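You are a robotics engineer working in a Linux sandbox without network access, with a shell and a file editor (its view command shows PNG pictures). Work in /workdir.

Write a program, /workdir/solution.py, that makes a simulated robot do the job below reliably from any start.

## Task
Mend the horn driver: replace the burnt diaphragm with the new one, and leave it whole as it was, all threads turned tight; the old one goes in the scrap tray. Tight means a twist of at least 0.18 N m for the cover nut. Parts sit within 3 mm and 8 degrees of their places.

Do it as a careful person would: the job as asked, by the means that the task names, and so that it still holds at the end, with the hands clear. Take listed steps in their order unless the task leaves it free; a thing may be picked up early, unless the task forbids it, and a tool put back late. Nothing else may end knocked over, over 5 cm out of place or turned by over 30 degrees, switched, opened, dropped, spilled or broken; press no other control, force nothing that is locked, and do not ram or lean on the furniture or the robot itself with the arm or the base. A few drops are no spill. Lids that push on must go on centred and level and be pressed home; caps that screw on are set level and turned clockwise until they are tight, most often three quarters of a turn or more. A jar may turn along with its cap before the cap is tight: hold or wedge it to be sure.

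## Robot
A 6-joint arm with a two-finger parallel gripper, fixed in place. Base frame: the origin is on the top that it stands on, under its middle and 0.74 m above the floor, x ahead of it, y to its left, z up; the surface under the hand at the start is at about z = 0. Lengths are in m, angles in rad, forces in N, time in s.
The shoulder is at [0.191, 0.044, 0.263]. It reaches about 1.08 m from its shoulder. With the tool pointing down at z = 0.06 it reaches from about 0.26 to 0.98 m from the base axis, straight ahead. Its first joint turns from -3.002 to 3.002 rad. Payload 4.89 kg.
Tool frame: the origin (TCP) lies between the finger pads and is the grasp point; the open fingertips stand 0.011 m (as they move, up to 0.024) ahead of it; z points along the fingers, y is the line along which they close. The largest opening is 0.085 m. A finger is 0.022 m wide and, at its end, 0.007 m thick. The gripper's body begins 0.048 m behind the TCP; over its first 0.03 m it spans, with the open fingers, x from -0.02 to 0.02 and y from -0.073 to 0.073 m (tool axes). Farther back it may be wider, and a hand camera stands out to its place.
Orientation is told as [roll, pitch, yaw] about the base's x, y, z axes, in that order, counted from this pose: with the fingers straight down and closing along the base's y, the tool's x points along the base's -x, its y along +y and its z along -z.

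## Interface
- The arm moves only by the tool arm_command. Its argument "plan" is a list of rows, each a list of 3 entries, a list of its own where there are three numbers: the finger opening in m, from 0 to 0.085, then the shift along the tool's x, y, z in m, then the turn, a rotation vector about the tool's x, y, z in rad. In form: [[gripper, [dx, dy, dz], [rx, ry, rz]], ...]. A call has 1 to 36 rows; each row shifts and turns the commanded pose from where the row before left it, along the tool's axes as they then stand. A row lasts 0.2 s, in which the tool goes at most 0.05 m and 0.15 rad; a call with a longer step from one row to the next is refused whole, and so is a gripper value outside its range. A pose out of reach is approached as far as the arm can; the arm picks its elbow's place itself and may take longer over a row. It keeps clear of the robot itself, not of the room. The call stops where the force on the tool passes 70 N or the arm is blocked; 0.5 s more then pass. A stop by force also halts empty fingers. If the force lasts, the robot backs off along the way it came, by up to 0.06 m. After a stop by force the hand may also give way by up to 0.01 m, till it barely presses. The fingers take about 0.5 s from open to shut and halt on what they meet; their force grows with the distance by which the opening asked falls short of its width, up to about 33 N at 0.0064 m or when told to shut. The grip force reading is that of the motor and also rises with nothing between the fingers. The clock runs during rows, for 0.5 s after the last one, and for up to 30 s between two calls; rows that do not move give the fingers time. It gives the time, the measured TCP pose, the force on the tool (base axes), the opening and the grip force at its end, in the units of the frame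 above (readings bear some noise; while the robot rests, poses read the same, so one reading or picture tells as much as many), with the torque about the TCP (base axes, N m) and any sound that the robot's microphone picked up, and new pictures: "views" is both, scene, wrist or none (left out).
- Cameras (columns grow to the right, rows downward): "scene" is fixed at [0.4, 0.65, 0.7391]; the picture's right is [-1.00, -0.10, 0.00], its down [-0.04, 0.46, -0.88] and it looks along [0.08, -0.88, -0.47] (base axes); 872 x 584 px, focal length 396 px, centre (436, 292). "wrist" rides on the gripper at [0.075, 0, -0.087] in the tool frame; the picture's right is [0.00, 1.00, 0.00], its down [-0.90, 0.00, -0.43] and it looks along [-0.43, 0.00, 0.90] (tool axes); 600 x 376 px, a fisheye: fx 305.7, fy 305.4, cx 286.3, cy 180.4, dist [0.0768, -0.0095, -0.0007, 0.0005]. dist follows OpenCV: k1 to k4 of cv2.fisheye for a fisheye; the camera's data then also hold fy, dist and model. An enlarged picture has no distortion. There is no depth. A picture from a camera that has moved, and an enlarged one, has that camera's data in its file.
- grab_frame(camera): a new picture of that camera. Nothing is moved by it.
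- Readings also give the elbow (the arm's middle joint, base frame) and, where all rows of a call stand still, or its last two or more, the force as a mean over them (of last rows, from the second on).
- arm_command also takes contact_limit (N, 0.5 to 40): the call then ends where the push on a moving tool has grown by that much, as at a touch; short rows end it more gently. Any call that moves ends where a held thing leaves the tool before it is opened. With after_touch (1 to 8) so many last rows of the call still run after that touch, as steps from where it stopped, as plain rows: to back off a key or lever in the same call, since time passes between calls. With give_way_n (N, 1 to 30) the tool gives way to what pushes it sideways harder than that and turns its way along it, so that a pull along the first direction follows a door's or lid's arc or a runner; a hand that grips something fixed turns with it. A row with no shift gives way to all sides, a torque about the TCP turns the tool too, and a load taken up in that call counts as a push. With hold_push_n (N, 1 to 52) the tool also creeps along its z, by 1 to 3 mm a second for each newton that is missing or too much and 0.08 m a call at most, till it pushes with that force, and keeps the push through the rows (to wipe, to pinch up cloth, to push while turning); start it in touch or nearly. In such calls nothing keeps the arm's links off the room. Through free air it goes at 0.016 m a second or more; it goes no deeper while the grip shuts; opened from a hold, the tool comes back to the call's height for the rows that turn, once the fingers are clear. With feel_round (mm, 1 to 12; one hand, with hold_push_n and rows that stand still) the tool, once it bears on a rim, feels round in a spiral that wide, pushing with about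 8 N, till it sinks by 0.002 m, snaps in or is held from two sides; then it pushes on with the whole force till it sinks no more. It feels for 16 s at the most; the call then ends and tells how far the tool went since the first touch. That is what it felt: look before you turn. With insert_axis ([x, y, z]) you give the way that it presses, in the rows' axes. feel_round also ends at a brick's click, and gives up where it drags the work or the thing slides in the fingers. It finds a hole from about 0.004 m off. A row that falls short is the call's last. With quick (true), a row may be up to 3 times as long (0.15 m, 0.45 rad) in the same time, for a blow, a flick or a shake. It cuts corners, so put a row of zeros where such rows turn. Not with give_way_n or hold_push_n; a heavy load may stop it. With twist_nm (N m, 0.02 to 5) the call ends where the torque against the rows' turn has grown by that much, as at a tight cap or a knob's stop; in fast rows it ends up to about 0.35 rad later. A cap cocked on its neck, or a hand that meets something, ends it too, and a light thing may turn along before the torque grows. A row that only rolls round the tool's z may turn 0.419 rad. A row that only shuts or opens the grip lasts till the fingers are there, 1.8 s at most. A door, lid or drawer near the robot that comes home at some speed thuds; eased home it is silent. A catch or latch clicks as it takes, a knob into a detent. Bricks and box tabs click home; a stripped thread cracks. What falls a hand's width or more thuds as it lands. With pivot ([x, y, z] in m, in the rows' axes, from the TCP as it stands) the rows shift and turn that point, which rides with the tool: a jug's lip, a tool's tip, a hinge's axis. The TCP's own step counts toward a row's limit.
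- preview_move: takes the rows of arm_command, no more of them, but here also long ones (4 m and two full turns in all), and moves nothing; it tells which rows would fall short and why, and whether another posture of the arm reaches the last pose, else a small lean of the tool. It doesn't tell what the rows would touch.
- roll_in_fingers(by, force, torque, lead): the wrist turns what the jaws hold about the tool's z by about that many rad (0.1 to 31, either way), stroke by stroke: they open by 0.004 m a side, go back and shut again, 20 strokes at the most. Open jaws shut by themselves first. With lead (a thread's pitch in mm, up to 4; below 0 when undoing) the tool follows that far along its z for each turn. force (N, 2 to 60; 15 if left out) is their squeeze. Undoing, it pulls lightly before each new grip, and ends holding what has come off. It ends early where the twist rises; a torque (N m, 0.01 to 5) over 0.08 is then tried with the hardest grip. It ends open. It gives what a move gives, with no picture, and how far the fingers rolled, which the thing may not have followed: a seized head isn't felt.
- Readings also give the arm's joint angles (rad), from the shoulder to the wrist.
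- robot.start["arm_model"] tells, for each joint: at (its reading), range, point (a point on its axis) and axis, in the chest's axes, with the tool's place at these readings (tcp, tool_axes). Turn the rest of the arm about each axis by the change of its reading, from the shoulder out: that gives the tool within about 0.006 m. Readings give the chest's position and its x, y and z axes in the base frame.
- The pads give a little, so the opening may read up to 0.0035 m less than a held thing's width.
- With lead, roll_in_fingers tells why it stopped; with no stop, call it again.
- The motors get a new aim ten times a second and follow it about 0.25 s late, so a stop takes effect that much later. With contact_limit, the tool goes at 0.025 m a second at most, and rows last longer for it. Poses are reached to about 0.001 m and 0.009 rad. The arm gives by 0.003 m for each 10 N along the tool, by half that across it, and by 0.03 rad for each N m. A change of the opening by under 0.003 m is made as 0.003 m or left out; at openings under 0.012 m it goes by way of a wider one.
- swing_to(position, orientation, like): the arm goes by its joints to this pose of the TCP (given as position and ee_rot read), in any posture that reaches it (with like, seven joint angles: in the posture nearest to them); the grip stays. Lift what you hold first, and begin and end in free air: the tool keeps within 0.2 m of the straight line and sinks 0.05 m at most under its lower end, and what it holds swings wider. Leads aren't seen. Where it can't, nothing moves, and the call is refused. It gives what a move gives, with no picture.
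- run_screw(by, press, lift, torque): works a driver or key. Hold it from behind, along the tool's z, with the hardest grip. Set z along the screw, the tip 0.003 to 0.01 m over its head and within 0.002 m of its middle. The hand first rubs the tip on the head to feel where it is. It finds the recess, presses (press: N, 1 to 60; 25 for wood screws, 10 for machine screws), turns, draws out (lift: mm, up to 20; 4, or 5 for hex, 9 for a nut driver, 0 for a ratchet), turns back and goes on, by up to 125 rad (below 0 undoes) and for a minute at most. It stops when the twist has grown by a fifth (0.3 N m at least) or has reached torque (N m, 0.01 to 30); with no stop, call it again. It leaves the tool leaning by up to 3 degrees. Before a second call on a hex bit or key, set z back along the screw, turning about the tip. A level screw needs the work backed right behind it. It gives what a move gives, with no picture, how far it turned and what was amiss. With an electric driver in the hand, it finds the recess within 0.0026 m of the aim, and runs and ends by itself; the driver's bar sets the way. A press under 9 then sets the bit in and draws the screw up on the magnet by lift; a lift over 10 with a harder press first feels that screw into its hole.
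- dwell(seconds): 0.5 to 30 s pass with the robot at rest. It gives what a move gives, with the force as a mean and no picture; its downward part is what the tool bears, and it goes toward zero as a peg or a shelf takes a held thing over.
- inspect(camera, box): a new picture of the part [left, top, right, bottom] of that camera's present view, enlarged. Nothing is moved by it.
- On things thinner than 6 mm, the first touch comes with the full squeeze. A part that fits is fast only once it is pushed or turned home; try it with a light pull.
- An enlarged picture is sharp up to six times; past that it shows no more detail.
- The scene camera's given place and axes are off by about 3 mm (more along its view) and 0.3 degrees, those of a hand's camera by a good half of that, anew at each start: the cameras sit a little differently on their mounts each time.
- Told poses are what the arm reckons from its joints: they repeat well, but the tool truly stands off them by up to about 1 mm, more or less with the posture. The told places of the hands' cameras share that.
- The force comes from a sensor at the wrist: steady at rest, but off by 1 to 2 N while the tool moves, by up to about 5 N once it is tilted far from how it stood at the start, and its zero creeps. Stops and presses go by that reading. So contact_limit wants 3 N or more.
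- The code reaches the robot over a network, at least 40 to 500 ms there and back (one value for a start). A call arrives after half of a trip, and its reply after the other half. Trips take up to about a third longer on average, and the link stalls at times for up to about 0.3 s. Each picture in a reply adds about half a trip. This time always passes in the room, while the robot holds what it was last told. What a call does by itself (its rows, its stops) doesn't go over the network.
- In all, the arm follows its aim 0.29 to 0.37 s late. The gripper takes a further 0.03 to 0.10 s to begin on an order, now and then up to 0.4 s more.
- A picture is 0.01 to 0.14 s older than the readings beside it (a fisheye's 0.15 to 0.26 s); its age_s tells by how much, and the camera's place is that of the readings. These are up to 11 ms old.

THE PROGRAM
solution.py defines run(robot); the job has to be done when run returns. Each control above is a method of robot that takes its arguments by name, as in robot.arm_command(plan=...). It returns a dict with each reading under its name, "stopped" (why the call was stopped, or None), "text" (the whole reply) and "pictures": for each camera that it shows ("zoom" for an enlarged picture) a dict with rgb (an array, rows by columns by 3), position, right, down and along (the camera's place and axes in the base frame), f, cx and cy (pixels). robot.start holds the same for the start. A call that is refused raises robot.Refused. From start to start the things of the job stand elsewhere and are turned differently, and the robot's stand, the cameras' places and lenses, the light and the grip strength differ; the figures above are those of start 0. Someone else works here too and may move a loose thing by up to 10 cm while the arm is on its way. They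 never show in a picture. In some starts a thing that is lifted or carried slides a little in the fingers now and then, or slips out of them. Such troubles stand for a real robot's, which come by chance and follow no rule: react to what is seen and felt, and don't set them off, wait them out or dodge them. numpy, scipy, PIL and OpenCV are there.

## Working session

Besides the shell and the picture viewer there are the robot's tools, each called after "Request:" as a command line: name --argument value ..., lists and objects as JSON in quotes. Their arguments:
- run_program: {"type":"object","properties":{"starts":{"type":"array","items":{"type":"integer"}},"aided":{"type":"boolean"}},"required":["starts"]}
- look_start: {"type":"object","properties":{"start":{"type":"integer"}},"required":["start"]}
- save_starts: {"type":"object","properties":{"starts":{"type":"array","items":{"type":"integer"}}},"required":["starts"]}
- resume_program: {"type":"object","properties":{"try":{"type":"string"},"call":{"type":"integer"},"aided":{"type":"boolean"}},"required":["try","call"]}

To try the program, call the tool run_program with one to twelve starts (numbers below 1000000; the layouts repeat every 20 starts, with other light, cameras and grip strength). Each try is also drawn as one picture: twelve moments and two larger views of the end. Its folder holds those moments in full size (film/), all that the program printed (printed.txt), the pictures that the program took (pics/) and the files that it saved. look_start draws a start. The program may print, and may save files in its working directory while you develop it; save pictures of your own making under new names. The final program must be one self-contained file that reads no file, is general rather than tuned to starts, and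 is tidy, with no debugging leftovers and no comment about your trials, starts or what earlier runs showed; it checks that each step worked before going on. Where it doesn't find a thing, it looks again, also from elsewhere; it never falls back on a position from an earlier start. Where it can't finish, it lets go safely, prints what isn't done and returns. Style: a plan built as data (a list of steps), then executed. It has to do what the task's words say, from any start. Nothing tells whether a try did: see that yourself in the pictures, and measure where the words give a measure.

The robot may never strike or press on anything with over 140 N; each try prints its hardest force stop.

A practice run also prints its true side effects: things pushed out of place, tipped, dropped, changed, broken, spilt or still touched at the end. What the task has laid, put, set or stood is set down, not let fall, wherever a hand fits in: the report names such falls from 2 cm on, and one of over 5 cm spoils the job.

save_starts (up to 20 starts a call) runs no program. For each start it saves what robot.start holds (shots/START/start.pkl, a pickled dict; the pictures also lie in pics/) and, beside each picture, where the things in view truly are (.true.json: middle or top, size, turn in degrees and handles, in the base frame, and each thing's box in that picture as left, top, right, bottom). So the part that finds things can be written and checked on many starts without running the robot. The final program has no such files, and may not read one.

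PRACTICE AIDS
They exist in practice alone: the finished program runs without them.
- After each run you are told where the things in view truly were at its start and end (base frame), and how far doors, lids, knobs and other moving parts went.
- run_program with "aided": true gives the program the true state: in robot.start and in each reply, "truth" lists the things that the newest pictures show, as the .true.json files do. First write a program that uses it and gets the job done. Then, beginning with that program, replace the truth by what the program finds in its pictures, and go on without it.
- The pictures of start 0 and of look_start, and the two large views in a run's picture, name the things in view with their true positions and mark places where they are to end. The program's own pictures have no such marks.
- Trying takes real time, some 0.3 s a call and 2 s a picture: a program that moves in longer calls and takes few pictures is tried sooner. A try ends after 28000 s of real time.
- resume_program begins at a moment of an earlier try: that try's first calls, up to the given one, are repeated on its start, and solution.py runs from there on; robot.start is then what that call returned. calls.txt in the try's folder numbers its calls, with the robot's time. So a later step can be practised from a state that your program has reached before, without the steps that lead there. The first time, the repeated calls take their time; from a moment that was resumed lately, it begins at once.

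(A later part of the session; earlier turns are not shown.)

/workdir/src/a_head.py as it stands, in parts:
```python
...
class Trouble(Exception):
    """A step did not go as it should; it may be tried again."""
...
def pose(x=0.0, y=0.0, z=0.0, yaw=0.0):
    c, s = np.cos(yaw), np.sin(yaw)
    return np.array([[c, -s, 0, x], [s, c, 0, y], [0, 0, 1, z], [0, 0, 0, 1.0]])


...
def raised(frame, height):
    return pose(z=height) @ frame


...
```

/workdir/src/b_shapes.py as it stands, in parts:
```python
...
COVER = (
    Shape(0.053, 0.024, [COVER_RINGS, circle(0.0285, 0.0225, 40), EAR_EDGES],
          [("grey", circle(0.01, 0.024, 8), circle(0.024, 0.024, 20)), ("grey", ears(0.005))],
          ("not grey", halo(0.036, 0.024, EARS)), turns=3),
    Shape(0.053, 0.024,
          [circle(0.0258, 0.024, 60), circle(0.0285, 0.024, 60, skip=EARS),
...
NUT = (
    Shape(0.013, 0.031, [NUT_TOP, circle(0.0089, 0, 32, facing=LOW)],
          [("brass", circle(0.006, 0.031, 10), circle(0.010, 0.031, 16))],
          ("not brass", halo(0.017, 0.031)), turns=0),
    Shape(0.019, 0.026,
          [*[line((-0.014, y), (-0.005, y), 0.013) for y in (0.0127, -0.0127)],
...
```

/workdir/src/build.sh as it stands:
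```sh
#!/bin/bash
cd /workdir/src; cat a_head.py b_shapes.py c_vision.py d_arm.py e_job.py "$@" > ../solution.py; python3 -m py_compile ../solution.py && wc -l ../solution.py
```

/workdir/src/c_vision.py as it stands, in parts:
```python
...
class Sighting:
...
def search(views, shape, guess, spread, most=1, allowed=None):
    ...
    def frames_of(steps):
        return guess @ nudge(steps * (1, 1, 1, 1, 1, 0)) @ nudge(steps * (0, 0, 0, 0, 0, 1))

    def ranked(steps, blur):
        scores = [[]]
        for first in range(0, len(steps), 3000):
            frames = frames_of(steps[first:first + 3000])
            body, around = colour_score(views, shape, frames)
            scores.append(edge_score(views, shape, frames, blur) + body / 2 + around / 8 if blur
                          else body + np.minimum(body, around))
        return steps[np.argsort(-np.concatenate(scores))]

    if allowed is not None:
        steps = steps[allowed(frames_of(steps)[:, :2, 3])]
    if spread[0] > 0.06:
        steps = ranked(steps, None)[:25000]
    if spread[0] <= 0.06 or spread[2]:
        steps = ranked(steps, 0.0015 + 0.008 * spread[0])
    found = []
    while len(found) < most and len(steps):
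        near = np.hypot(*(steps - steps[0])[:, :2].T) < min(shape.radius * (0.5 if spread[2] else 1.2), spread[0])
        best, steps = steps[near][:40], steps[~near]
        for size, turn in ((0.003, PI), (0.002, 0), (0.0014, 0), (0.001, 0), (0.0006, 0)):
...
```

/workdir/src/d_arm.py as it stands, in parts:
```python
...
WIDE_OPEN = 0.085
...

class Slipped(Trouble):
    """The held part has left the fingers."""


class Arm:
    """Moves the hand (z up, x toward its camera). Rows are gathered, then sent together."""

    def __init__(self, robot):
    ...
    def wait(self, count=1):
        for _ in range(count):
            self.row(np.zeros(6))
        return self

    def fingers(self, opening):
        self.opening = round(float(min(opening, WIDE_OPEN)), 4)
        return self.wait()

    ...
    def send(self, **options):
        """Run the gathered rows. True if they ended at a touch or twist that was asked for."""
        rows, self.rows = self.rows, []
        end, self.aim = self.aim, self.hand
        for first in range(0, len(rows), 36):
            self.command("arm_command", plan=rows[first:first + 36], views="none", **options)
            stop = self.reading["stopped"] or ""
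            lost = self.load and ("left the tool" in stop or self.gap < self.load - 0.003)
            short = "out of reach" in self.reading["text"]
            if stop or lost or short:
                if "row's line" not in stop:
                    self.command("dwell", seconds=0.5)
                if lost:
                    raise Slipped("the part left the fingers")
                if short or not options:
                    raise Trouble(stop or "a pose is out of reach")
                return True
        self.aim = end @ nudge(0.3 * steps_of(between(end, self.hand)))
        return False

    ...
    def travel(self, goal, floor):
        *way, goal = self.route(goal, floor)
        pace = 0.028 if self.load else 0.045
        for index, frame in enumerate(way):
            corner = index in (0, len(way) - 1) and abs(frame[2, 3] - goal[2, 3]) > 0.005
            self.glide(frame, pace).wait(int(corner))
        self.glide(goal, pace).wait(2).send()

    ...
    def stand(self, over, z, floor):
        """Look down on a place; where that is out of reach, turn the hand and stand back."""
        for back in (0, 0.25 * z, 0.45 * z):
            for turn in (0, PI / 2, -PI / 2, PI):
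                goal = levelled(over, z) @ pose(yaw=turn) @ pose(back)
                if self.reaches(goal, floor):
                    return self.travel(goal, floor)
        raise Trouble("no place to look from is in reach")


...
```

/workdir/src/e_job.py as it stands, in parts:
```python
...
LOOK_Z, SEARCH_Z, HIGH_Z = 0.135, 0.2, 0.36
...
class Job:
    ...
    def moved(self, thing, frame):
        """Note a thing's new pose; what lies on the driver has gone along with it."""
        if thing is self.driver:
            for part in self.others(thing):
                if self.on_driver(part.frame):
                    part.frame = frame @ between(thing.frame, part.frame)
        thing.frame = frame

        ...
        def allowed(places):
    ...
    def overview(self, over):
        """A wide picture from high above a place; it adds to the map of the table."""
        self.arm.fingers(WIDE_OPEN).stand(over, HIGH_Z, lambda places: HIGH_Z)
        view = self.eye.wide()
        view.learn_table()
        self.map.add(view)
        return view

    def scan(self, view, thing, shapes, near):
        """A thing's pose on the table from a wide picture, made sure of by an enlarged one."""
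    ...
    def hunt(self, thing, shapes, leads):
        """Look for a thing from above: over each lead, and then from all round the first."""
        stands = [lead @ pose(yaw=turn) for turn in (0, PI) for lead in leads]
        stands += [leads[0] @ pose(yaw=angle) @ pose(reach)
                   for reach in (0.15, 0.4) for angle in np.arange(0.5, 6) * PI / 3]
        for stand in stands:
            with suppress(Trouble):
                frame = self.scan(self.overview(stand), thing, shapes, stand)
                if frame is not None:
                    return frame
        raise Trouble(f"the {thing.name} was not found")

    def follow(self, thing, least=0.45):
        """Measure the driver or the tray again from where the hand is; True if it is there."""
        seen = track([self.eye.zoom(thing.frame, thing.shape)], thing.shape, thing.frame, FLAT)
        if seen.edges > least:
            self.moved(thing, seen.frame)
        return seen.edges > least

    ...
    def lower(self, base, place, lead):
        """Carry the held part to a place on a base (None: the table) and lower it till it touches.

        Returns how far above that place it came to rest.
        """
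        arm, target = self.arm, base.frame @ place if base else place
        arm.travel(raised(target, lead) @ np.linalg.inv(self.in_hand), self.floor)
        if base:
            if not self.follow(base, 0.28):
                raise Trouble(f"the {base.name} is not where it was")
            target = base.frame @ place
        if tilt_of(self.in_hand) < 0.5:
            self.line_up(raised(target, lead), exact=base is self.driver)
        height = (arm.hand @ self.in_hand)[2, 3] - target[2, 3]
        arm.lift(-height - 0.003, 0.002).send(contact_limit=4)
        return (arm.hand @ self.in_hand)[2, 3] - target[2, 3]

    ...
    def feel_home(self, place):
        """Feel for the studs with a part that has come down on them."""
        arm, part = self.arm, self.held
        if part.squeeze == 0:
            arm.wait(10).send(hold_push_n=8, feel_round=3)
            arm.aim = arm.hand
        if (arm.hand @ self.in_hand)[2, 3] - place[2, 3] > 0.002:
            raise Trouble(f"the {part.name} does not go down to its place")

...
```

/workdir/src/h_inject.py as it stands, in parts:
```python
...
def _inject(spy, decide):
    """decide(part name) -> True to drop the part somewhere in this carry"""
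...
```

View /workdir/runs/017_start1/film.png

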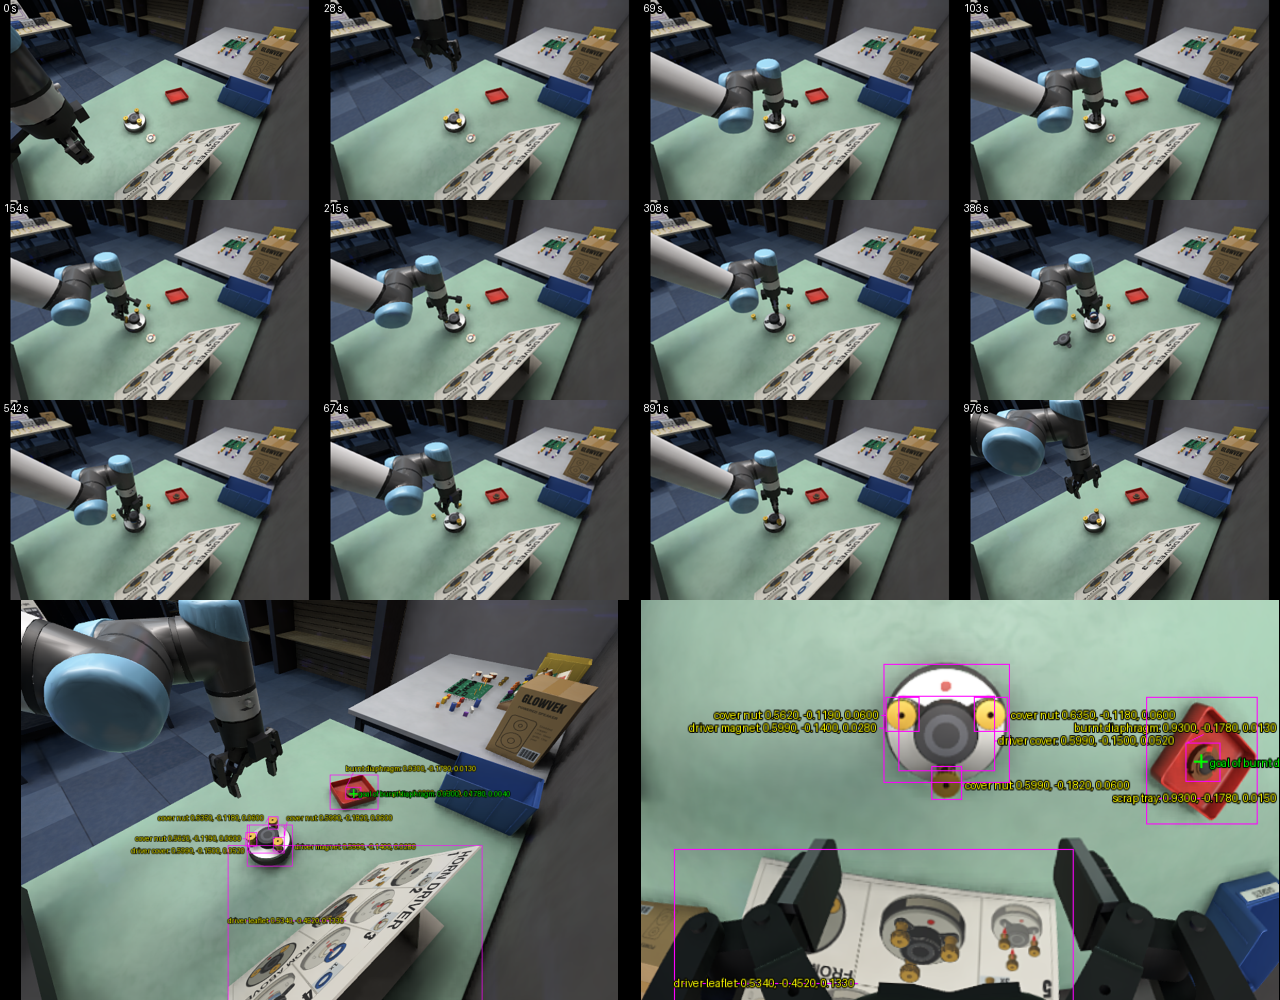

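```bash
cd /workdir; n=$(grep -n "===== screw nut 3" runs/017_start1/log.txt | cut -d: -f1); sed -n "$n,+75p" runs/017_start1/log.txt | cut -c1-220
```

```text
===== screw nut 3 on tight 795.2
LOCATE nut 3
GRASP nut 3
   -> (0.7304 -0.1107 0.0455 yaw 25.8 tilt 0.0)
   346 arm_ 14  t 799.9 [0.7302, -0.1109, 0.1055] [-0.002, 0.005, -2.691] F [-0.29, -0.06, 0.73] Tz 0.0 gap 0.0505 q6 2.328 
MEASURE nut 3
   347 inspect
       track cover nut (0.7304 -0.1107 0.0000 yaw 25.8 tilt 0.0) e0.00 b0.00 a1.00 TRUE [0.698, -0.058] foot -0.003 yaw 22.0 tilt 90
   -> False (0.7304 -0.1107 0.0000 yaw 25.8 tilt 0.0)
RUMMAGE nut 3 
   349 arm_ 6  t 802.7 [0.7298, -0.1102, 0.2004] [0.002, -0.002, -2.691] F [-0.41, 0.07, 0.49] Tz 0.01 gap 0.0853 q6 2.33 
   350 inspect
   352 arm_ 17  t 807.0 [0.7303, -0.1106, 0.2001] [0.0, 0.0, -1.119] F [0.0, 0.49, 0.92] Tz 0.01 gap 0.0853 q6 0.756 
   353 inspect
       search cover nut (0.7175 -0.0696 -0.0018 yaw 108.6 tilt 52.9) e0.29 b0.91 a0.81 TRUE [0.698, -0.058] foot -0.003 yaw 22.0 tilt 90
       search cover nut (0.6826 -0.0640 0.0121 yaw -64.2 tilt 90.4) e0.71 b0.99 a1.00 TRUE [0.698, -0.058] foot -0.003 yaw 22.0 tilt 90
       search cover nut (0.6316 -0.1408 0.0495 yaw 103.0 tilt 122.2) e0.39 b0.00 a0.96 TRUE [0.599, -0.182] foot 0.045 yaw 66.0 tilt 0
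   -> True (0.6826 -0.0640 0.0121 yaw -64.2 tilt 90.4)
PICK nut 3
GRASP nut 3
   -> (0.7196 -0.0493 0.0264 yaw 21.6 tilt 40.1)
   355 arm_ 23  t 818.0 [0.7342, -0.0434, 0.0452] [0.0, -0.702, -2.766] F [-0.62, -1.04, 1.02] Tz -0.01 gap 0.036 q6 2.728 
   356 arm_ 7 {'contact_limit': 6} t 820.1 [0.7195, -0.0497, 0.0263] [0.0, -0.702, -2.766] F [0.3, -1.5, 1.7] Tz -0.08 gap 0.036 q6 2.717 
   357 arm_ 3  t 821.6 [0.7203, -0.0493, 0.0264] [0.0, -0.702, -2.766] F [0.23, -1.76, 1.83] Tz -0.06 gap 0.0252 q6 2.719 
   358 arm_ 4  t 823.2 [0.7193, -0.0494, 0.0507] [0.0, -0.7, -2.766] F [-0.7, -0.4, -0.2] Tz 0.02 gap 0.0252 q6 2.717 
FREE_SPOT nut 3
   -> (0.7200 -0.0300 0.0000 yaw -123.3 tilt 0.0)
LOWER   0.025
   360 arm_ 22  t 828.5 [0.7116, -0.0415, 0.0654] [-0.003, 0.871, -2.246] F [-0.89, 2.39, 0.94] Tz -0.23 gap 0.0252 q6 1.724 
   361 arm_ 14 {'contact_limit': 4} t 832.2 [0.7118, -0.0411, 0.0394] [-0.003, 0.871, -2.246] F [-0.8, 1.9, 1.6] Tz -0.18 gap 0.0252 q6 1.726 stopped in row 14: the force on the tool changed by as much as was asked; the 
   rest height -0.0010
RELEASE
   362 arm_ 5  t 834.2 [0.6962, -0.0592, 0.0684] [-0.002, 0.879, -2.244] F [-0.3, 1.8, 0.5] Tz -0.13 gap 0.0365 q6 1.656 
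LOCATE nut 3
GRASP nut 3
   -> (0.7207 -0.0296 0.0445 yaw -123.4 tilt 0.3)
   364 arm_ 36  t 842.4 [0.7204, -0.0294, 0.1044] [0.0, -0.001, 0.988] F [0.2, 0.1, 0.4] Tz 0.0 gap 0.0505 q6 -1.237 
   365 arm_ 2  t 843.5 [0.7206, -0.0294, 0.1046] [0.0, -0.001, 0.988] F [0.25, -0.02, 0.31] Tz 0.0 gap 0.0505 q6 -1.237 
MEASURE nut 3
   366 inspect
       track cover nut (0.7209 -0.0301 -0.0004 yaw -123.4 tilt 0.9) e0.98 b1.00 a1.00 TRUE [0.721, -0.03] foot 0.0 yaw -24.0 tilt 0
   -> True (0.7206 -0.0306 0.0000 yaw -123.4 tilt 0.0)
PICK nut 3
GRASP nut 3
   -> (0.7206 -0.0306 0.0455 yaw -123.4 tilt 0.0)
   368 arm_ 4  t 846.1 [0.7205, -0.031, 0.0628] [0.0, -0.001, 0.988] F [0.18, 0.13, 0.77] Tz 0.03 gap 0.0365 q6 -1.239 
   369 arm_ 5 {'contact_limit': 6} t 847.9 [0.7207, -0.0309, 0.0456] [0.0, -0.001, 0.988] F [0.4, 0.1, 1.3] Tz 0.03 gap 0.0365 q6 -1.239 
   370 arm_ 3  t 849.4 [0.7207, -0.0309, 0.0455] [0.0, -0.001, 0.988] F [0.02, 0.0, 1.16] Tz 0.03 gap 0.0255 q6 -1.239 
   371 arm_ 5  t 851.2 [0.7202, -0.0306, 0.0691] [0.0, -0.001, 0.988] F [0.5, 0.3, -0.3] Tz 0.01 gap 0.0255 q6 -1.239 
LOWER driver  0.0087
   372 arm_ 26  t 857.1 [0.6349, -0.1195, 0.1043] [0.002, -0.003, -1.567] F [0.21, 0.18, -0.22] Tz 0.02 gap 0.0255 q6 1.133 
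   373 inspect
       track driver magnet (0.5985 -0.1401 0.0000 yaw 90.0 tilt 0.0) e0.70 b0.67 a0.67 TRUE [0.599, -0.14] foot 0.0 yaw 90.0 tilt 0
LINE_UP 
   374 inspect
       track cover nut (0.6348 -0.1196 0.0591 yaw 90.2 tilt 0.3) e0.86 b1.00 a1.00 TRUE [0.635, -0.12] foot 0.059 yaw -170.0 tilt 0
   in hand (0.0000 0.0002 -0.0452 yaw 0.0 tilt 0.5)
   375 arm_ 6 {'contact_limit': 4} t 859.9 [0.6349, -0.1191, 0.0954] [0.004, -0.004, -1.569] F [0.7, 0.5, -1.5] Tz 0.01 gap 0.0255 q6 1.134 stopped in row 6: the force on the tool changed by as much as was asked; the com
   rest height -0.0001
SCREW_DOWN nut 3
   376 arm_ 18  t 864.2 [0.635, -0.1194, 0.0952] [0.004, -0.003, 2.866] F [4.0, 2.5, -2.4] Tz 0.04 gap 0.0252 q6 2.985 
   377 arm_ 2  t 865.9 [0.6351, -0.1198, 0.0964] [0.004, -0.003, 2.864] F [0.7, -0.1, 0.6] Tz 0.02 gap 0.0365 q6 2.986 
   378 arm_ 2  t 867.0 [0.6344, -0.1187, 0.0963] [-0.004, 0.0, 2.864] F [0.3, 0.3, 0.6] Tz 0.01 gap 0.0365 q6 2.985 
   379 arm_ 2  t 868.1 [0.6349, -0.1194, 0.0953] [-0.004, 0.0, 2.864] F [0.1, -0.2, 0.5] Tz 0.01 gap 0.0365 q6 2.983 
   380 arm_ 18  t 873.1 [0.635, -0.1193, 0.0952] [0.003, -0.002, 2.555] F [-0.11, -0.07, 0.44] Tz 0.01 gap 0.0261 q6 -2.99 
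   381 arm_ 16 {'twist_nm': 0.15} t 877.0 [0.6353, -0.1192, 0.0946] [0.004, 0.0, 2.885] F [0.1, 0.3, 0.9] Tz 0.04 gap 0.0261 q6 2.965 
   382 arm_ 18  t 882.1 [0.6351, -0.1192, 0.0946] [0.004, -0.002, 2.541] F [0.53, 0.86, 0.87] Tz 0.04 gap 0.0255 q6 -2.974 
   383 arm_ 16 {'twist_nm': 0.15} t 886.0 [0.6352, -0.1192, 0.0939] [0.002, -0.002, 2.868] F [0.8, 0.3, 0.8] Tz 0.04 gap 0.0255 q6 2.983 
   384 arm_ 18  t 891.1 [0.635, -0.1191, 0.0939] [0.0, -0.002, 2.552] F [0.85, 0.46, 0.29] Tz 0.03 gap 0.0255 q6 -2.986 
   385 arm_ 16 {'twist_nm': 0.15} t 895.1 [0.6348, -0.1193, 0.093] [0.0, -0.001, 2.88] F [0.1, 1.1, 0.2] Tz 0.05 gap 0.0255 q6 2.969 
   386 arm_ 18  t 900.2 [0.6349, -0.1193, 0.0928] [-0.003, -0.003, 2.551] F [0.15, 0.43, 0.57] Tz 0.04 gap 0.0261 q6 -2.988 
   387 arm_ 16 {'twist_nm': 0.15} t 904.1 [0.635, -0.1192, 0.092] [0.0, 0.0, 2.882] F [0.7, 0.8, 0.2] Tz 0.03 gap 0.0261 q6 2.967 
   388 arm_ 18  t 909.2 [0.6351, -0.1191, 0.0923] [0.005, -0.004, 2.537] F [-0.01, 0.12, 0.47] Tz 0.06 gap 0.0252 q6 -2.971 
   389 arm_ 16 {'twist_nm': 0.15} t 913.1 [0.635, -0.1191, 0.0916] [0.002, 0.0, 2.862] F [0.0, 0.8, 1.5] Tz 0.03 gap 0.0252 q6 2.986 
   390 arm_ 18  t 918.6 [0.6348, -0.119, 0.0912] [-0.001, -0.002, 2.55] F [-0.16, -0.44, 0.74] Tz 0.02 gap 0.0261 q6 -2.985 
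   391 arm_ 16 {'twist_nm': 0.15} t 923.0 [0.6347, -0.1189, 0.0905] [0.0, 0.002, 2.88] F [-0.3, 0.6, -0.1] Tz 0.04 gap 0.0261 q6 2.969 
```

```bash
cd /workdir; grep -n "^FEEL_HOME" -B12 -A5 runs/017_start26/log.txt runs/017_start1/log.txt | cut -c1-250 | sed 's#runs/017_start##; s#/log.txt##' | head -80
```

```text
26-364-   200 arm_ 3  t 528.1 [0.2209, -0.7002, 0.0234] [-0.003, 0.002, -0.005] F [-0.27, 0.26, 0.51] Tz -0.01 gap 0.0481 q6 -1.527 
26-365-   201 arm_ 4  t 530.2 [0.2208, -0.6998, 0.0473] [-0.003, 0.002, -0.005] F [-0.4, 0.4, -0.4] Tz -0.01 gap 0.0481 q6 -1.527 
26-366-LOWER driver  0.010999999999999996
26-367-   202 arm_ 16  t 534.6 [0.2396, -0.5002, 0.085] [0.003, 0.0, -0.005] F [-0.32, -0.18, -0.26] Tz -0.02 gap 0.0481 q6 -1.477 
26-368-   203 inspect
26-369-       track driver magnet (0.2398 -0.5000 0.0000 yaw 179.5 tilt 0.0) e0.80 b0.81 a0.81 TRUE [0.24, -0.5] foot 0.0 yaw -180.0 tilt 0
26-370-LINE_UP 
26-371-   204 inspect
26-372-       track clamp ring (0.2397 -0.5004 0.0623 yaw 179.6 tilt 0.5) e0.84 b1.00 a0.90 TRUE [0.24, -0.5] foot 0.062 yaw -180.0 tilt 0
26-373-   in hand (-0.0001 0.0003 -0.0227 yaw -0.1 tilt 0.4)
26-374-   205 arm_ 8 {'contact_limit': 4} t 539.4 [0.2398, -0.5003, 0.0748] [0.003, 0.0, -0.005] F [-0.5, 0.1, 0.3] Tz 0.01 gap 0.0481 q6 -1.477 stopped in row 8: the force on the tool changed by as much as was asked; the comman
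26-375-   rest height 0.0021
26:376:FEEL_HOME 
26-377-   206 arm_ 10 {'hold_push_n': 8, 'feel_round': 3} t 546.4 [0.2418, -0.4997, 0.0733] [-0.002, 0.01, -0.007] F [-0.29, 2.03, 7.78] Tz 0.01 gap 0.0481 q6 -1.466 the tool went since the first touch: [0.0019, 0.0009, 0.0001] 
26-378-   207 dwel 0 {'seconds': 0.5} t 547.9 [0.2418, -0.4996, 0.0733] [-0.002, 0.01, -0.007] F [-1.7, -0.1, 0.29] Tz 0.0 gap 0.0481 q6 -1.464 
26-379-RELEASE
26-380-   208 arm_ 5  t 550.2 [0.2417, -0.4995, 0.1133] [-0.002, 0.01, -0.007] F [-0.1, 0.2, -0.9] Tz -0.02 gap 0.0581 q6 -1.464 
26-381-LOCATE clamp ring
--
26-447-   241 arm_ 3  t 609.1 [0.2705, -0.6305, 0.0457] [-0.004, -0.003, 1.051] F [-0.21, 0.68, 0.43] Tz -0.01 gap 0.0252 q6 -2.505 
26-448-   242 arm_ 4  t 611.0 [0.2702, -0.6299, 0.0694] [-0.004, -0.003, 1.051] F [-0.1, 0.0, -1.5] Tz -0.02 gap 0.0252 q6 -2.505 
26-449-LOWER driver  0.0087
26-450-   243 arm_ 15  t 615.2 [0.2816, -0.5004, 0.1041] [-0.001, 0.001, -0.005] F [-0.09, 0.07, -0.3] Tz -0.01 gap 0.0252 q6 -1.395 
26-451-   244 inspect
26-452-       track driver magnet (0.2397 -0.4996 0.0000 yaw 179.2 tilt 0.0) e0.89 b1.00 a0.71 TRUE [0.24, -0.5] foot 0.0 yaw -180.0 tilt 0
26-453-LINE_UP 
26-454-   245 inspect
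26-455-       track cover nut (0.2814 -0.5004 0.0589 yaw 179.7 tilt 0.4) e0.88 b1.00 a1.00 TRUE [0.282, -0.5] foot 0.059 yaw -43.0 tilt 0
26-456-   in hand (0.0001 -0.0000 -0.0452 yaw 0.0 tilt 0.4)
26-457-   246 arm_ 6 {'contact_limit': 4} t 619.5 [0.2816, -0.5002, 0.0995] [-0.001, 0.001, -0.005] F [-1.0, 0.7, -1.0] Tz 0.0 gap 0.0252 q6 -1.395 stopped in row 5: the force on the tool changed by as much as was asked; the com
26-458-   rest height 0.0040
26:459:FEEL_HOME 
26-460-   247 arm_ 10 {'hold_push_n': 8, 'feel_round': 3} t 625.8 [0.2813, -0.4996, 0.0954] [-0.01, -0.006, 0.002] F [-0.8, 1.59, 6.76] Tz 0.02 gap 0.0252 q6 -1.405 the tool went since the first touch: [-0.0001, 0.0002, -0.0002]
26-461-   248 dwel 0 {'seconds': 0.5} t 627.3 [0.2813, -0.4996, 0.0954] [-0.01, -0.004, 0.002] F [-0.47, -0.08, 0.3] Tz 0.0 gap 0.0252 q6 -1.405 
26-462-SCREW_DOWN nut 1
26-463-   249 arm_ 18  t 632.1 [0.2818, -0.4999, 0.0951] [-0.011, -0.003, -2.499] F [0.6, 3.9, 0.5] Tz 0.01 gap 0.0252 q6 1.103 
26-464-   250 arm_ 2  t 634.4 [0.2818, -0.5, 0.0951] [-0.002, 0.002, -2.494] F [-0.4, 0.3, 0.4] Tz 0.02 gap 0.0363 q6 1.093 
--
1-393-       track clamp ring (0.5986 -0.1403 0.0610 yaw 90.2 tilt 0.2) e0.83 b1.00 a0.97 TRUE [0.599, -0.14] foot 0.06 yaw -267.0 tilt 0
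1-394-   226 arm_ 2  t 499.6 [0.5993, -0.1399, 0.0836] [0.003, 0.003, -1.58] F [0.1, -0.1, 0.5] Tz 0.01 gap 0.0481 q6 1.08 
1-395-   227 arm_ 2  t 500.7 [0.5992, -0.1413, 0.0844] [0.003, 0.003, -1.58] F [0.4, 0.5, 0.2] Tz 0.01 gap 0.0481 q6 1.079 
1-396-   228 arm_ 2  t 501.8 [0.5999, -0.1407, 0.0846] [0.003, 0.016, -1.57] F [0.4, 0.1, -0.4] Tz 0.01 gap 0.0481 q6 1.066 
1-397-   229 inspect
1-398-       track clamp ring (0.5999 -0.1400 0.0615 yaw 90.2 tilt 0.5) e0.86 b1.00 a0.97 TRUE [0.6, -0.14] foot 0.061 yaw -267.0 tilt 1
1-399-   230 arm_ 2  t 503.6 [0.5989, -0.1397, 0.0843] [0.01, 0.008, -1.571] F [0.3, -0.3, -0.1] Tz 0.02 gap 0.0481 q6 1.068 
1-400-   231 arm_ 2  t 504.7 [0.5992, -0.1414, 0.0831] [-0.002, 0.01, -1.571] F [0.8, 0.6, 0.0] Tz 0.01 gap 0.0481 q6 1.068 
1-401-   232 arm_ 2  t 505.8 [0.5998, -0.1404, 0.0842] [0.004, 0.004, -1.58] F [0.9, -0.2, 0.1] Tz 0.02 gap 0.0481 q6 1.08 
1-402-   in hand (0.0003 0.0001 -0.0231 yaw 0.2 tilt 0.5)
1-403-   233 arm_ 8 {'contact_limit': 4} t 507.9 [0.5995, -0.1403, 0.0751] [0.004, 0.004, -1.58] F [0.4, 0.0, 0.8] Tz 0.02 gap 0.0481 q6 1.08 stopped in row 8: the force on the tool changed by as much as was asked; the commanded
1-404-   rest height 0.0020
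1:405:FEEL_HOME 
1-406-   234 arm_ 10 {'hold_push_n': 8, 'feel_round': 3} t 514.6 [0.5977, -0.1417, 0.0736] [0.016, 0.016, -1.588] F [-0.35, -0.19, 8.13] Tz -0.01 gap 0.0481 q6 1.079 the tool went since the first touch: [-0.0019, -0.0014, 0.0004
1-407-   235 dwel 0 {'seconds': 0.5} t 515.6 [0.5976, -0.1415, 0.0735] [0.016, 0.014, -1.588] F [1.64, 1.69, 0.05] Tz -0.02 gap 0.0481 q6 1.079 
1-408-RELEASE
1-409-   236 arm_ 6  t 517.7 [0.5968, -0.1423, 0.1138] [0.016, 0.014, -1.588] F [0.2, 0.2, 0.2] Tz 0.0 gap 0.0577 q6 1.077 
1-410-LOCATE clamp ring
```

```bash
cd /workdir; python3 - <<'E'
import re
def sub(path, old, new):
    s = open(path).read(); assert s.count(old) == 1, (path, old, s.count(old)); open(path, "w").write(s.replace(old, new))
sub("src/c_vision.py", """        scores = [[]]
        for first""", """        scores = [[]]
        if allowed is not None:
            steps = steps[allowed(frames_of(steps)[:, :2, 3])]
        for first""")
sub("src/c_vision.py", """    if allowed is not None:
        steps = steps[allowed(frames_of(steps)[:, :2, 3])]
    if spread[0] > 0.06:""", """    if spread[0] > 0.06:""")
sub("src/c_vision.py", """        scores = [[]]
        if allowed is not None:
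            steps = steps[allowed(frames_of(steps)[:, :2, 3])]
""", """        scores = [[]]
        if allowed is not None and len(steps):
            steps = steps[allowed(frames_of(steps)[:, :2, 3])]
""")
sub("src/e_job.py", """        \"\"\"Feel for the studs with a part that has come down on them.\"\"\"
        arm, part = self.arm, self.held
        if part.squeeze == 0:
            arm.wait(10).send(hold_push_n=8, feel_round=3)
            arm.aim = arm.hand
        if""", """        \"\"\"Press on a part that has stopped short; one with holes feels round for the studs.\"\"\"
        arm, part = self.arm, self.held
        arm.wait(10).send(hold_push_n=6, **({"feel_round": 3} if part.shapes in (NUT, COVER) else {}))
        arm.aim = arm.hand
        if""")
sub("src/e_job.py", """        arm, target = self.arm, base.frame @ place if base else place
        arm.travel(raised(target, lead) @ np.linalg.inv(self.in_hand), self.floor)
        if base:
            if not self.follow(base, 0.28):
                raise Trouble(f"the {base.name} is not where it was")
            target = base.frame @ place
""", """        arm, above = self.arm, raised(place, lead) @ np.linalg.inv(self.in_hand)
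        arm.travel(base.frame @ above if base else above, self.floor)
        if base and not self.follow(base, 0.28):
            self.moved(base, self.hunt(base, base.shapes, [base.frame]))
            arm.travel(base.frame @ above, self.floor)
            if not self.follow(base, 0.28):
                raise Trouble(f"the {base.name} is not seen well enough")
        target = base.frame @ place if base else place
""")
sub("src/e_job.py", """        self.arm.fingers(WIDE_OPEN).stand(over, HIGH_Z, lambda places: HIGH_Z)
""", """        if not self.held:
            self.arm.fingers(WIDE_OPEN)
        self.arm.stand(over, HIGH_Z, lambda places: HIGH_Z)
""")
sub("src/e_job.py", """            with suppress(Trouble):
                frame = self.scan(self.overview(stand), thing, shapes, stand)""", """            with suppress(OutOfReach):
                frame = self.scan(self.overview(stand), thing, shapes, stand)""")
sub("src/d_arm.py", """class Slipped(Trouble):
    \"\"\"The held part has left the fingers.\"\"\"
""", """class Slipped(Trouble):
    \"\"\"The held part has left the fingers.\"\"\"


class OutOfReach(Trouble):
    \"\"\"The arm cannot get to a pose.\"\"\"
""")
sub("src/d_arm.py", """                if short or not options:
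                    raise Trouble(stop or "a pose is out of reach")
""", """                if short:
                    raise OutOfReach("a pose is out of reach")
                if not options:
                    raise Trouble(stop)
""")
sub("src/d_arm.py", """raise Trouble("no place to look from is in reach")""", """raise OutOfReach("no place to look from is in reach")""")
E
cat > src/h_some.py <<'E'
def DEV_HOOK(spy):
    count = {}
    def decide(name, rng):
        if sum(count.values()) < 4 and count.get(name, 0) < 2 and rng.random() < (0.15 if name.startswith("nut") else 0.35):
            count[name] = count.get(name, 0) + 1
            return True
    _inject(spy, decide)
E
src/build.sh z_dev.py h_inject.py h_some.py; grep -h "sound\|crack\|thud\|click" runs/017*/log.txt | cut -c150-330 | sort | uniq -c | head
```

```text
1485 ../solution.py
```

Request:
run_program --starts '[42,45,47,50,51,54,55,58]' --aided true

```text
start 42: the program ran to its end; ended at 1926 s after 788 calls; force stops 0; side effects: hd magnet was pushed out of place; picture: runs/018_start42/film.png
truly, at the start (base frame, m): new diaphragm middle [0.559, -0.481, 0.009], turned -5.0 degrees; driver cover middle [0.46, -0.389, 0.052], turned 135.0 degrees; cover nut middle [0.437, -0.412, 0.06], turned 135.0 degrees; cover nut middle [0.507, -0.393, 0.06], turned 135.0 degrees; cover nut middle [0.456, -0.341, 0.06], turned 135.0 degrees; scrap top [0.656, -0.672, 0.004], turned 175.0 degrees; driver magnet middle [0.467, -0.382, 0.028], turned 135.0 degrees
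truly, at the end (base frame, m): driver cover middle [0.442, -0.314, 0.052], turned 130.0 degrees; cover nut middle [0.489, -0.323, 0.06], turned -11.0 degrees; cover nut middle [0.417, -0.335, 0.06], turned -95.0 degrees; cover nut middle [0.442, -0.267, 0.06], turned 77.0 degrees; burnt diaphragm middle [0.656, -0.671, 0.013], turned 135.0 degrees; scrap top [0.656, -0.672, 0.004], turned 175.0 degrees; driver magnet middle [0.449, -0.308, 0.028], turned 130.0 degrees; driver leaflet middle [0.293, -0.697, 0.133], turned 139.0 degrees
put the burnt diaphragm in the scrap tray: the part left the fingers
fit the new diaphragm: the part left the fingers
screw nut 1 on tight: the part left the fingers
screw nut 1 on tight: the nut 1 is not between the fingers
screw nut 1 on tight: the nut 1 is not between the fingers
screw nut 3 on tight: the part left the fingers
screw nut 3 on tight: the part left the fingers
screw nut 3 on tight: the part left the fingers
screw nut 3 on tight: the part left the fingers
screw nut 3 on tight: the part left the fingers
The driver is mended and the burnt diaphragm is in the scrap tray.

start 45: the program ran to its end; ended at 1214 s after 535 calls; force stops 0; side effects: none; picture: runs/018_start45/film.png
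truly, at the start (base frame, m): new diaphragm middle [0.519, -0.372, 0.009], turned -63.0 degrees; driver cover middle [0.6, -0.25, 0.052], turned -180.0 degrees; cover nut middle [0.6, -0.282, 0.06], turned -180.0 degrees; cover nut middle [0.636, -0.219, 0.06], turned -180.0 degrees; cover nut middle [0.564, -0.219, 0.06], turned -180.0 degrees; scrap top [0.921, -0.203, 0.004], turned 166.0 degrees
truly, at the end (base frame, m): driver cover middle [0.6, -0.25, 0.052], turned -180.0 degrees; cover nut middle [0.6, -0.281, 0.06], turned 169.0 degrees; cover nut middle [0.636, -0.218, 0.06], turned 158.0 degrees; cover nut middle [0.563, -0.218, 0.06], turned -165.0 degrees; burnt diaphragm middle [0.923, -0.199, 0.013], turned 180.0 degrees; scrap top [0.921, -0.203, 0.004], turned 166.0 degrees; driver magnet middle [0.6, -0.239, 0.028], turned -180.0 degrees; driver leaflet middle [0.656, -0.552, 0.133], turned -180.0 degrees; scrap tray middle [0.921, -0.203, 0.015], turned 166.0 degrees
unscrew nut 2: the part left the fingers
unscrew nut 2: the nut 2 is not between the fingers
lift off the clamp ring: the part left the fingers
put the burnt diaphragm in the scrap tray: the part left the fingers
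put the burnt diaphragm in the scrap tray: the part left the fingers
screw nut 2 on tight: the nut 2 is not between the fingers
The driver is mended and the burnt diaphragm is in the scrap tray.

start 47: the program ran to its end; ended at 1100 s after 796 calls; force stops 0; side effects: none; picture: runs/018_start47/film.png
truly, at the start (base frame, m): new diaphragm middle [0.182, -0.768, 0.009], turned -65.0 degrees; driver cover middle [0.2, -0.55, 0.052], turned -90.0 degrees; cover nut middle [0.232, -0.55, 0.06], turned -90.0 degrees; cover nut middle [0.169, -0.514, 0.06], turned -90.0 degrees; cover nut middle [0.169, -0.586, 0.06], turned -90.0 degrees; scrap top [0.222, -0.304, 0.004], turned -88.0 degrees; driver leaflet middle [0.529, -0.527, 0.133], turned -84.0 degrees; scrap tray middle [0.222, -0.304, 0.015], turned -88.0 degrees; driver magnet middle [0.19, -0.55, 0.028], turned -90.0 degrees
truly, at the end (base frame, m): new diaphragm middle [0.182, -0.768, 0.009], turned -65.0 degrees; clamp ring middle [0.19, -0.55, 0.055], turned -90.0 degrees; driver cover middle [0.017, -0.574, 0.04], turned -171.0 degrees; cover nut middle [0.271, -0.659, 0.016], turned 110.0 degrees; cover nut middle [0.131, -0.43, 0.016], turned 105.0 degrees; cover nut middle [0.161, -0.68, 0.016], turned 107.0 degrees; burnt diaphragm middle [0.19, -0.55, 0.049], turned -90.0 degrees; scrap top [0.222, -0.304, 0.004], turned -88.0 degrees; driver leaflet middle [0.529, -0.527, 0.133], turned -84.0 degrees; driver magnet middle [0.19, -0.55, 0.028], turned -90.0 degrees
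lift off the cover: the part left the fingers
lift off the cover: the part left the fingers
lift off the cover: the cover was not found
lift off the cover: the cover was not found
lift off the cover: the cover was not found
lift off the cover: the cover was not found
Not done: lift off the cover; lift off the clamp ring; put the burnt diaphragm in the scrap tray; fit the new diaphragm; put the clamp ring back; put the cover back; screw nut 1 on tight; screw nut 2 on tight; screw nut 3 on tight; look the work over.

start 50: the program ran to its end; ended at 977 s after 396 calls; force stops 0; side effects: none; picture: runs/018_start50/film.png
truly, at the start (base frame, m): new diaphragm middle [0.222, -0.576, 0.009], turned 73.0 degrees; driver cover middle [0.25, -0.45, 0.052], turned -90.0 degrees; cover nut middle [0.282, -0.45, 0.06], turned -90.0 degrees; cover nut middle [0.219, -0.414, 0.06], turned -90.0 degrees; cover nut middle [0.219, -0.486, 0.06], turned -90.0 degrees; scrap top [0.305, -0.26, 0.004], turned -70.0 degrees; driver magnet middle [0.24, -0.45, 0.028], turned -90.0 degrees; driver leaflet middle [0.582, -0.39, 0.133], turned -84.0 degrees; scrap tray middle [0.305, -0.26, 0.015], turned -70.0 degrees
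truly, at the end (base frame, m): driver cover middle [0.251, -0.449, 0.052], turned -90.0 degrees; cover nut middle [0.283, -0.448, 0.06], turned 25.0 degrees; cover nut middle [0.219, -0.412, 0.06], turned 14.0 degrees; cover nut middle [0.22, -0.485, 0.06], turned 30.0 degrees; burnt diaphragm middle [0.304, -0.26, 0.013], turned -90.0 degrees; scrap top [0.305, -0.26, 0.004], turned -70.0 degrees; driver magnet middle [0.241, -0.448, 0.028], turned -90.0 degrees; scrap tray middle [0.305, -0.26, 0.015], turned -70.0 degrees; driver leaflet middle [0.582, -0.39, 0.133], turned -84.0 degrees
lift off the clamp ring: the part left the fingers
The driver is mended and the burnt diaphragm is in the scrap tray.

start 51: the program ran to its end; ended at 988 s after 506 calls; force stops 0; side effects: none; picture: runs/018_start51/film.png
truly, at the start (base frame, m): new diaphragm middle [0.133, -0.696, 0.009], turned 174.0 degrees; driver cover middle [0.15, -0.55, 0.052], turned -90.0 degrees; cover nut middle [0.182, -0.55, 0.06], turned -90.0 degrees; cover nut middle [0.119, -0.514, 0.06], turned -90.0 degrees; cover nut middle [0.119, -0.586, 0.06], turned -90.0 degrees; scrap top [0.171, -0.295, 0.004], turned -60.0 degrees; driver leaflet middle [0.455, -0.525, 0.133], turned -76.0 degrees; scrap tray middle [0.171, -0.295, 0.015], turned -60.0 degrees
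truly, at the end (base frame, m): driver cover middle [0.152, -0.551, 0.052], turned -94.0 degrees; cover nut middle [0.184, -0.552, 0.06], turned -68.0 degrees; cover nut middle [0.123, -0.512, 0.06], turned 34.0 degrees; cover nut middle [0.119, -0.585, 0.06], turned 32.0 degrees; burnt diaphragm middle [0.171, -0.296, 0.013], turned -90.0 degrees; scrap top [0.171, -0.295, 0.004], turned -60.0 degrees; driver magnet middle [0.142, -0.55, 0.028], turned -94.0 degrees; driver leaflet middle [0.455, -0.525, 0.133], turned -76.0 degrees; scrap tray middle [0.171, -0.295, 0.015], turned -60.0 degrees
lift off the clamp ring: the part left the fingers
put the clamp ring back: the part left the fingers
screw nut 1 on tight: the part left the fingers
The driver is mended and the burnt diaphragm is in the scrap tray.

start 54: the program ran to its end; ended at 970 s after 404 calls; force stops 0; side effects: none; picture: runs/018_start54/film.png
truly, at the start (base frame, m): new diaphragm middle [0.465, -0.262, 0.009], turned -114.0 degrees; driver cover middle [0.6, -0.25, 0.052], turned 180.0 degrees; cover nut middle [0.6, -0.282, 0.06], turned 180.0 degrees; cover nut middle [0.636, -0.219, 0.06], turned 180.0 degrees; cover nut middle [0.564, -0.219, 0.06], turned 180.0 degrees; scrap top [0.923, -0.221, 0.004], turned -170.0 degrees
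truly, at the end (base frame, m): driver cover middle [0.59, -0.235, 0.052], turned 60.0 degrees; cover nut middle [0.598, -0.282, 0.06], turned 162.0 degrees; cover nut middle [0.635, -0.219, 0.06], turned 149.0 degrees; cover nut middle [0.562, -0.219, 0.06], turned 159.0 degrees; burnt diaphragm middle [0.923, -0.221, 0.013], turned 180.0 degrees; scrap top [0.923, -0.221, 0.004], turned -170.0 degrees; driver magnet middle [0.599, -0.24, 0.028], turned 180.0 degrees; driver leaflet middle [0.512, -0.521, 0.133], turned -177.0 degrees; scrap tray middle [0.923, -0.221, 0.015], turned -170.0 degrees
lift off the cover: the part left the fingers
lift off the clamp ring: the part left the fingers
The driver is mended and the burnt diaphragm is in the scrap tray.

start 55: the program ran to its end; ended at 1032 s after 463 calls; force stops 0; side effects: none; picture: runs/018_start55/film.png
truly, at the start (base frame, m): new diaphragm middle [0.19, -0.827, 0.009], turned 22.0 degrees; driver cover middle [0.2, -0.6, 0.052], turned -90.0 degrees; cover nut middle [0.232, -0.6, 0.06], turned -90.0 degrees; cover nut middle [0.169, -0.564, 0.06], turned -90.0 degrees; cover nut middle [0.169, -0.636, 0.06], turned -90.0 degrees; scrap top [0.283, -0.349, 0.004], turned -61.0 degrees; scrap tray middle [0.283, -0.349, 0.015], turned -61.0 degrees; driver magnet middle [0.19, -0.6, 0.028], turned -90.0 degrees; driver leaflet middle [0.469, -0.682, 0.133], turned -84.0 degrees
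truly, at the end (base frame, m): driver cover middle [0.185, -0.608, 0.052], turned 150.0 degrees; cover nut middle [0.232, -0.599, 0.06], turned 28.0 degrees; cover nut middle [0.169, -0.563, 0.06], turned 109.0 degrees; cover nut middle [0.169, -0.635, 0.06], turned 35.0 degrees; burnt diaphragm middle [0.283, -0.35, 0.013], turned -90.0 degrees; scrap top [0.283, -0.349, 0.004], turned -61.0 degrees; driver magnet middle [0.19, -0.599, 0.028], turned -90.0 degrees; driver leaflet middle [0.469, -0.682, 0.133], turned -84.0 degrees; scrap tray middle [0.283, -0.349, 0.015], turned -61.0 degrees
unscrew nut 3: the part left the fingers
fit the new diaphragm: the part left the fingers
put the cover back: the part left the fingers
The driver is mended and the burnt diaphragm is in the scrap tray.

start 58: the program ran to its end; ended at 1016 s after 412 calls; force stops 0; side effects: none; picture: runs/018_start58/film.png
truly, at the start (base frame, m): new diaphragm middle [0.191, -0.313, 0.009], turned -85.0 degrees; driver cover middle [0.2, -0.5, 0.052], turned -90.0 degrees; cover nut middle [0.232, -0.5, 0.06], turned -90.0 degrees; cover nut middle [0.169, -0.464, 0.06], turned -90.0 degrees; cover nut middle [0.169, -0.536, 0.06], turned -90.0 degrees; scrap top [0.368, -0.293, 0.004], turned -76.0 degrees; scrap tray middle [0.368, -0.293, 0.015], turned -76.0 degrees; parts bin middle [0.56, 0.06, 0.063], turned -86.0 degrees
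truly, at the end (base frame, m): driver cover middle [0.2, -0.5, 0.052], turned -90.0 degrees; cover nut middle [0.232, -0.5, 0.06], turned 23.0 degrees; cover nut middle [0.169, -0.463, 0.06], turned 26.0 degrees; cover nut middle [0.169, -0.536, 0.06], turned 28.0 degrees; burnt diaphragm middle [0.367, -0.294, 0.013], turned -90.0 degrees; scrap top [0.368, -0.293, 0.004], turned -76.0 degrees; driver magnet middle [0.19, -0.499, 0.028], turned -90.0 degrees; driver leaflet middle [0.49, -0.634, 0.133], turned -99.0 degrees; scrap tray middle [0.368, -0.293, 0.015], turned -76.0 degrees
unscrew nut 2: the part left the fingers
lift off the clamp ring: the part left the fingers
The driver is mended and the burnt diaphragm is in the scrap tray.
```

```bash
cd /workdir; grep -n "PRINT\|MOVED\|INJECT\|=====" runs/018_start42/log.txt | cut -c1-150
```

```text
1:===== find the driver 0.0
11:===== find the tray, the new diaphragm and room on the table 11.6
24:===== measure the driver 33.1
33:===== unscrew nut 1 48.8
80:===== unscrew nut 2 138.0
127:===== unscrew nut 3 232.0
175:===== lift off the cover 327.9
214:===== lift off the clamp ring 363.0
254:===== put the burnt diaphragm in the scrap tray 396.0
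276:INJECT drop burnt diaphragm row 11 of 24
279:PRINT put the burnt diaphragm in the scrap tray: the part left the fingers
360:===== fit the new diaphragm 509.8
378:INJECT drop new diaphragm row 9 of 36
381:PRINT fit the new diaphragm: the part left the fingers
388:   TRUTH MOVED new diaphragm [ 0.559 -0.481  0.009] [ 0.497 -0.484  0.009]
431:   TRUTH MOVED new diaphragm [ 0.497 -0.484  0.009] [ 0.465 -0.382  0.066]
448:   TRUTH MOVED new diaphragm [ 0.466 -0.381  0.066] [ 0.466 -0.381  0.049]
454:===== put the clamp ring back 606.8
494:===== put the cover back 637.8
534:===== screw nut 1 on tight 672.6
553:INJECT drop nut 1 row 25 of 35
556:PRINT screw nut 1 on tight: the part left the fingers
633:PRINT screw nut 1 on tight: the nut 1 is not between the fingers
707:PRINT screw nut 1 on tight: the nut 1 is not between the fingers
861:===== screw nut 2 on tight 1117.1
922:===== screw nut 3 on tight 1250.2
959:PRINT screw nut 3 on tight: the part left the fingers
966:   TRUTH MOVED new diaphragm [ 0.466 -0.381  0.049] [ 0.464 -0.377  0.049]
967:   TRUTH MOVED driver magnet [ 0.466 -0.381  0.028] [ 0.464 -0.377  0.028]
1039:PRINT screw nut 3 on tight: the part left the fingers
1046:   TRUTH MOVED new diaphragm [ 0.464 -0.377  0.049] [ 0.459 -0.362  0.049]
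1047:   TRUTH MOVED driver magnet [ 0.464 -0.377  0.028] [ 0.459 -0.362  0.028]
1093:PRINT screw nut 3 on tight: the part left the fingers
1100:   TRUTH MOVED new diaphragm [ 0.459 -0.362  0.049] [ 0.458 -0.339  0.049]
1101:   TRUTH MOVED driver magnet [ 0.459 -0.362  0.028] [ 0.458 -0.34   0.028]
1164:PRINT screw nut 3 on tight: the part left the fingers
1171:   TRUTH MOVED new diaphragm [ 0.458 -0.339  0.049] [ 0.453 -0.324  0.049]
1172:   TRUTH MOVED driver magnet [ 0.458 -0.34   0.028] [ 0.453 -0.324  0.028]
1212:PRINT screw nut 3 on tight: the part left the fingers
1219:   TRUTH MOVED new diaphragm [ 0.453 -0.324  0.049] [ 0.449 -0.308  0.049]
1220:   TRUTH MOVED driver magnet [ 0.453 -0.324  0.028] [ 0.449 -0.308  0.028]
1350:===== look the work over 1892.9
1390:===== take the hand away 1921.3
1392:PRINT The driver is mended and the burnt diaphragm is in the scrap tray.
```

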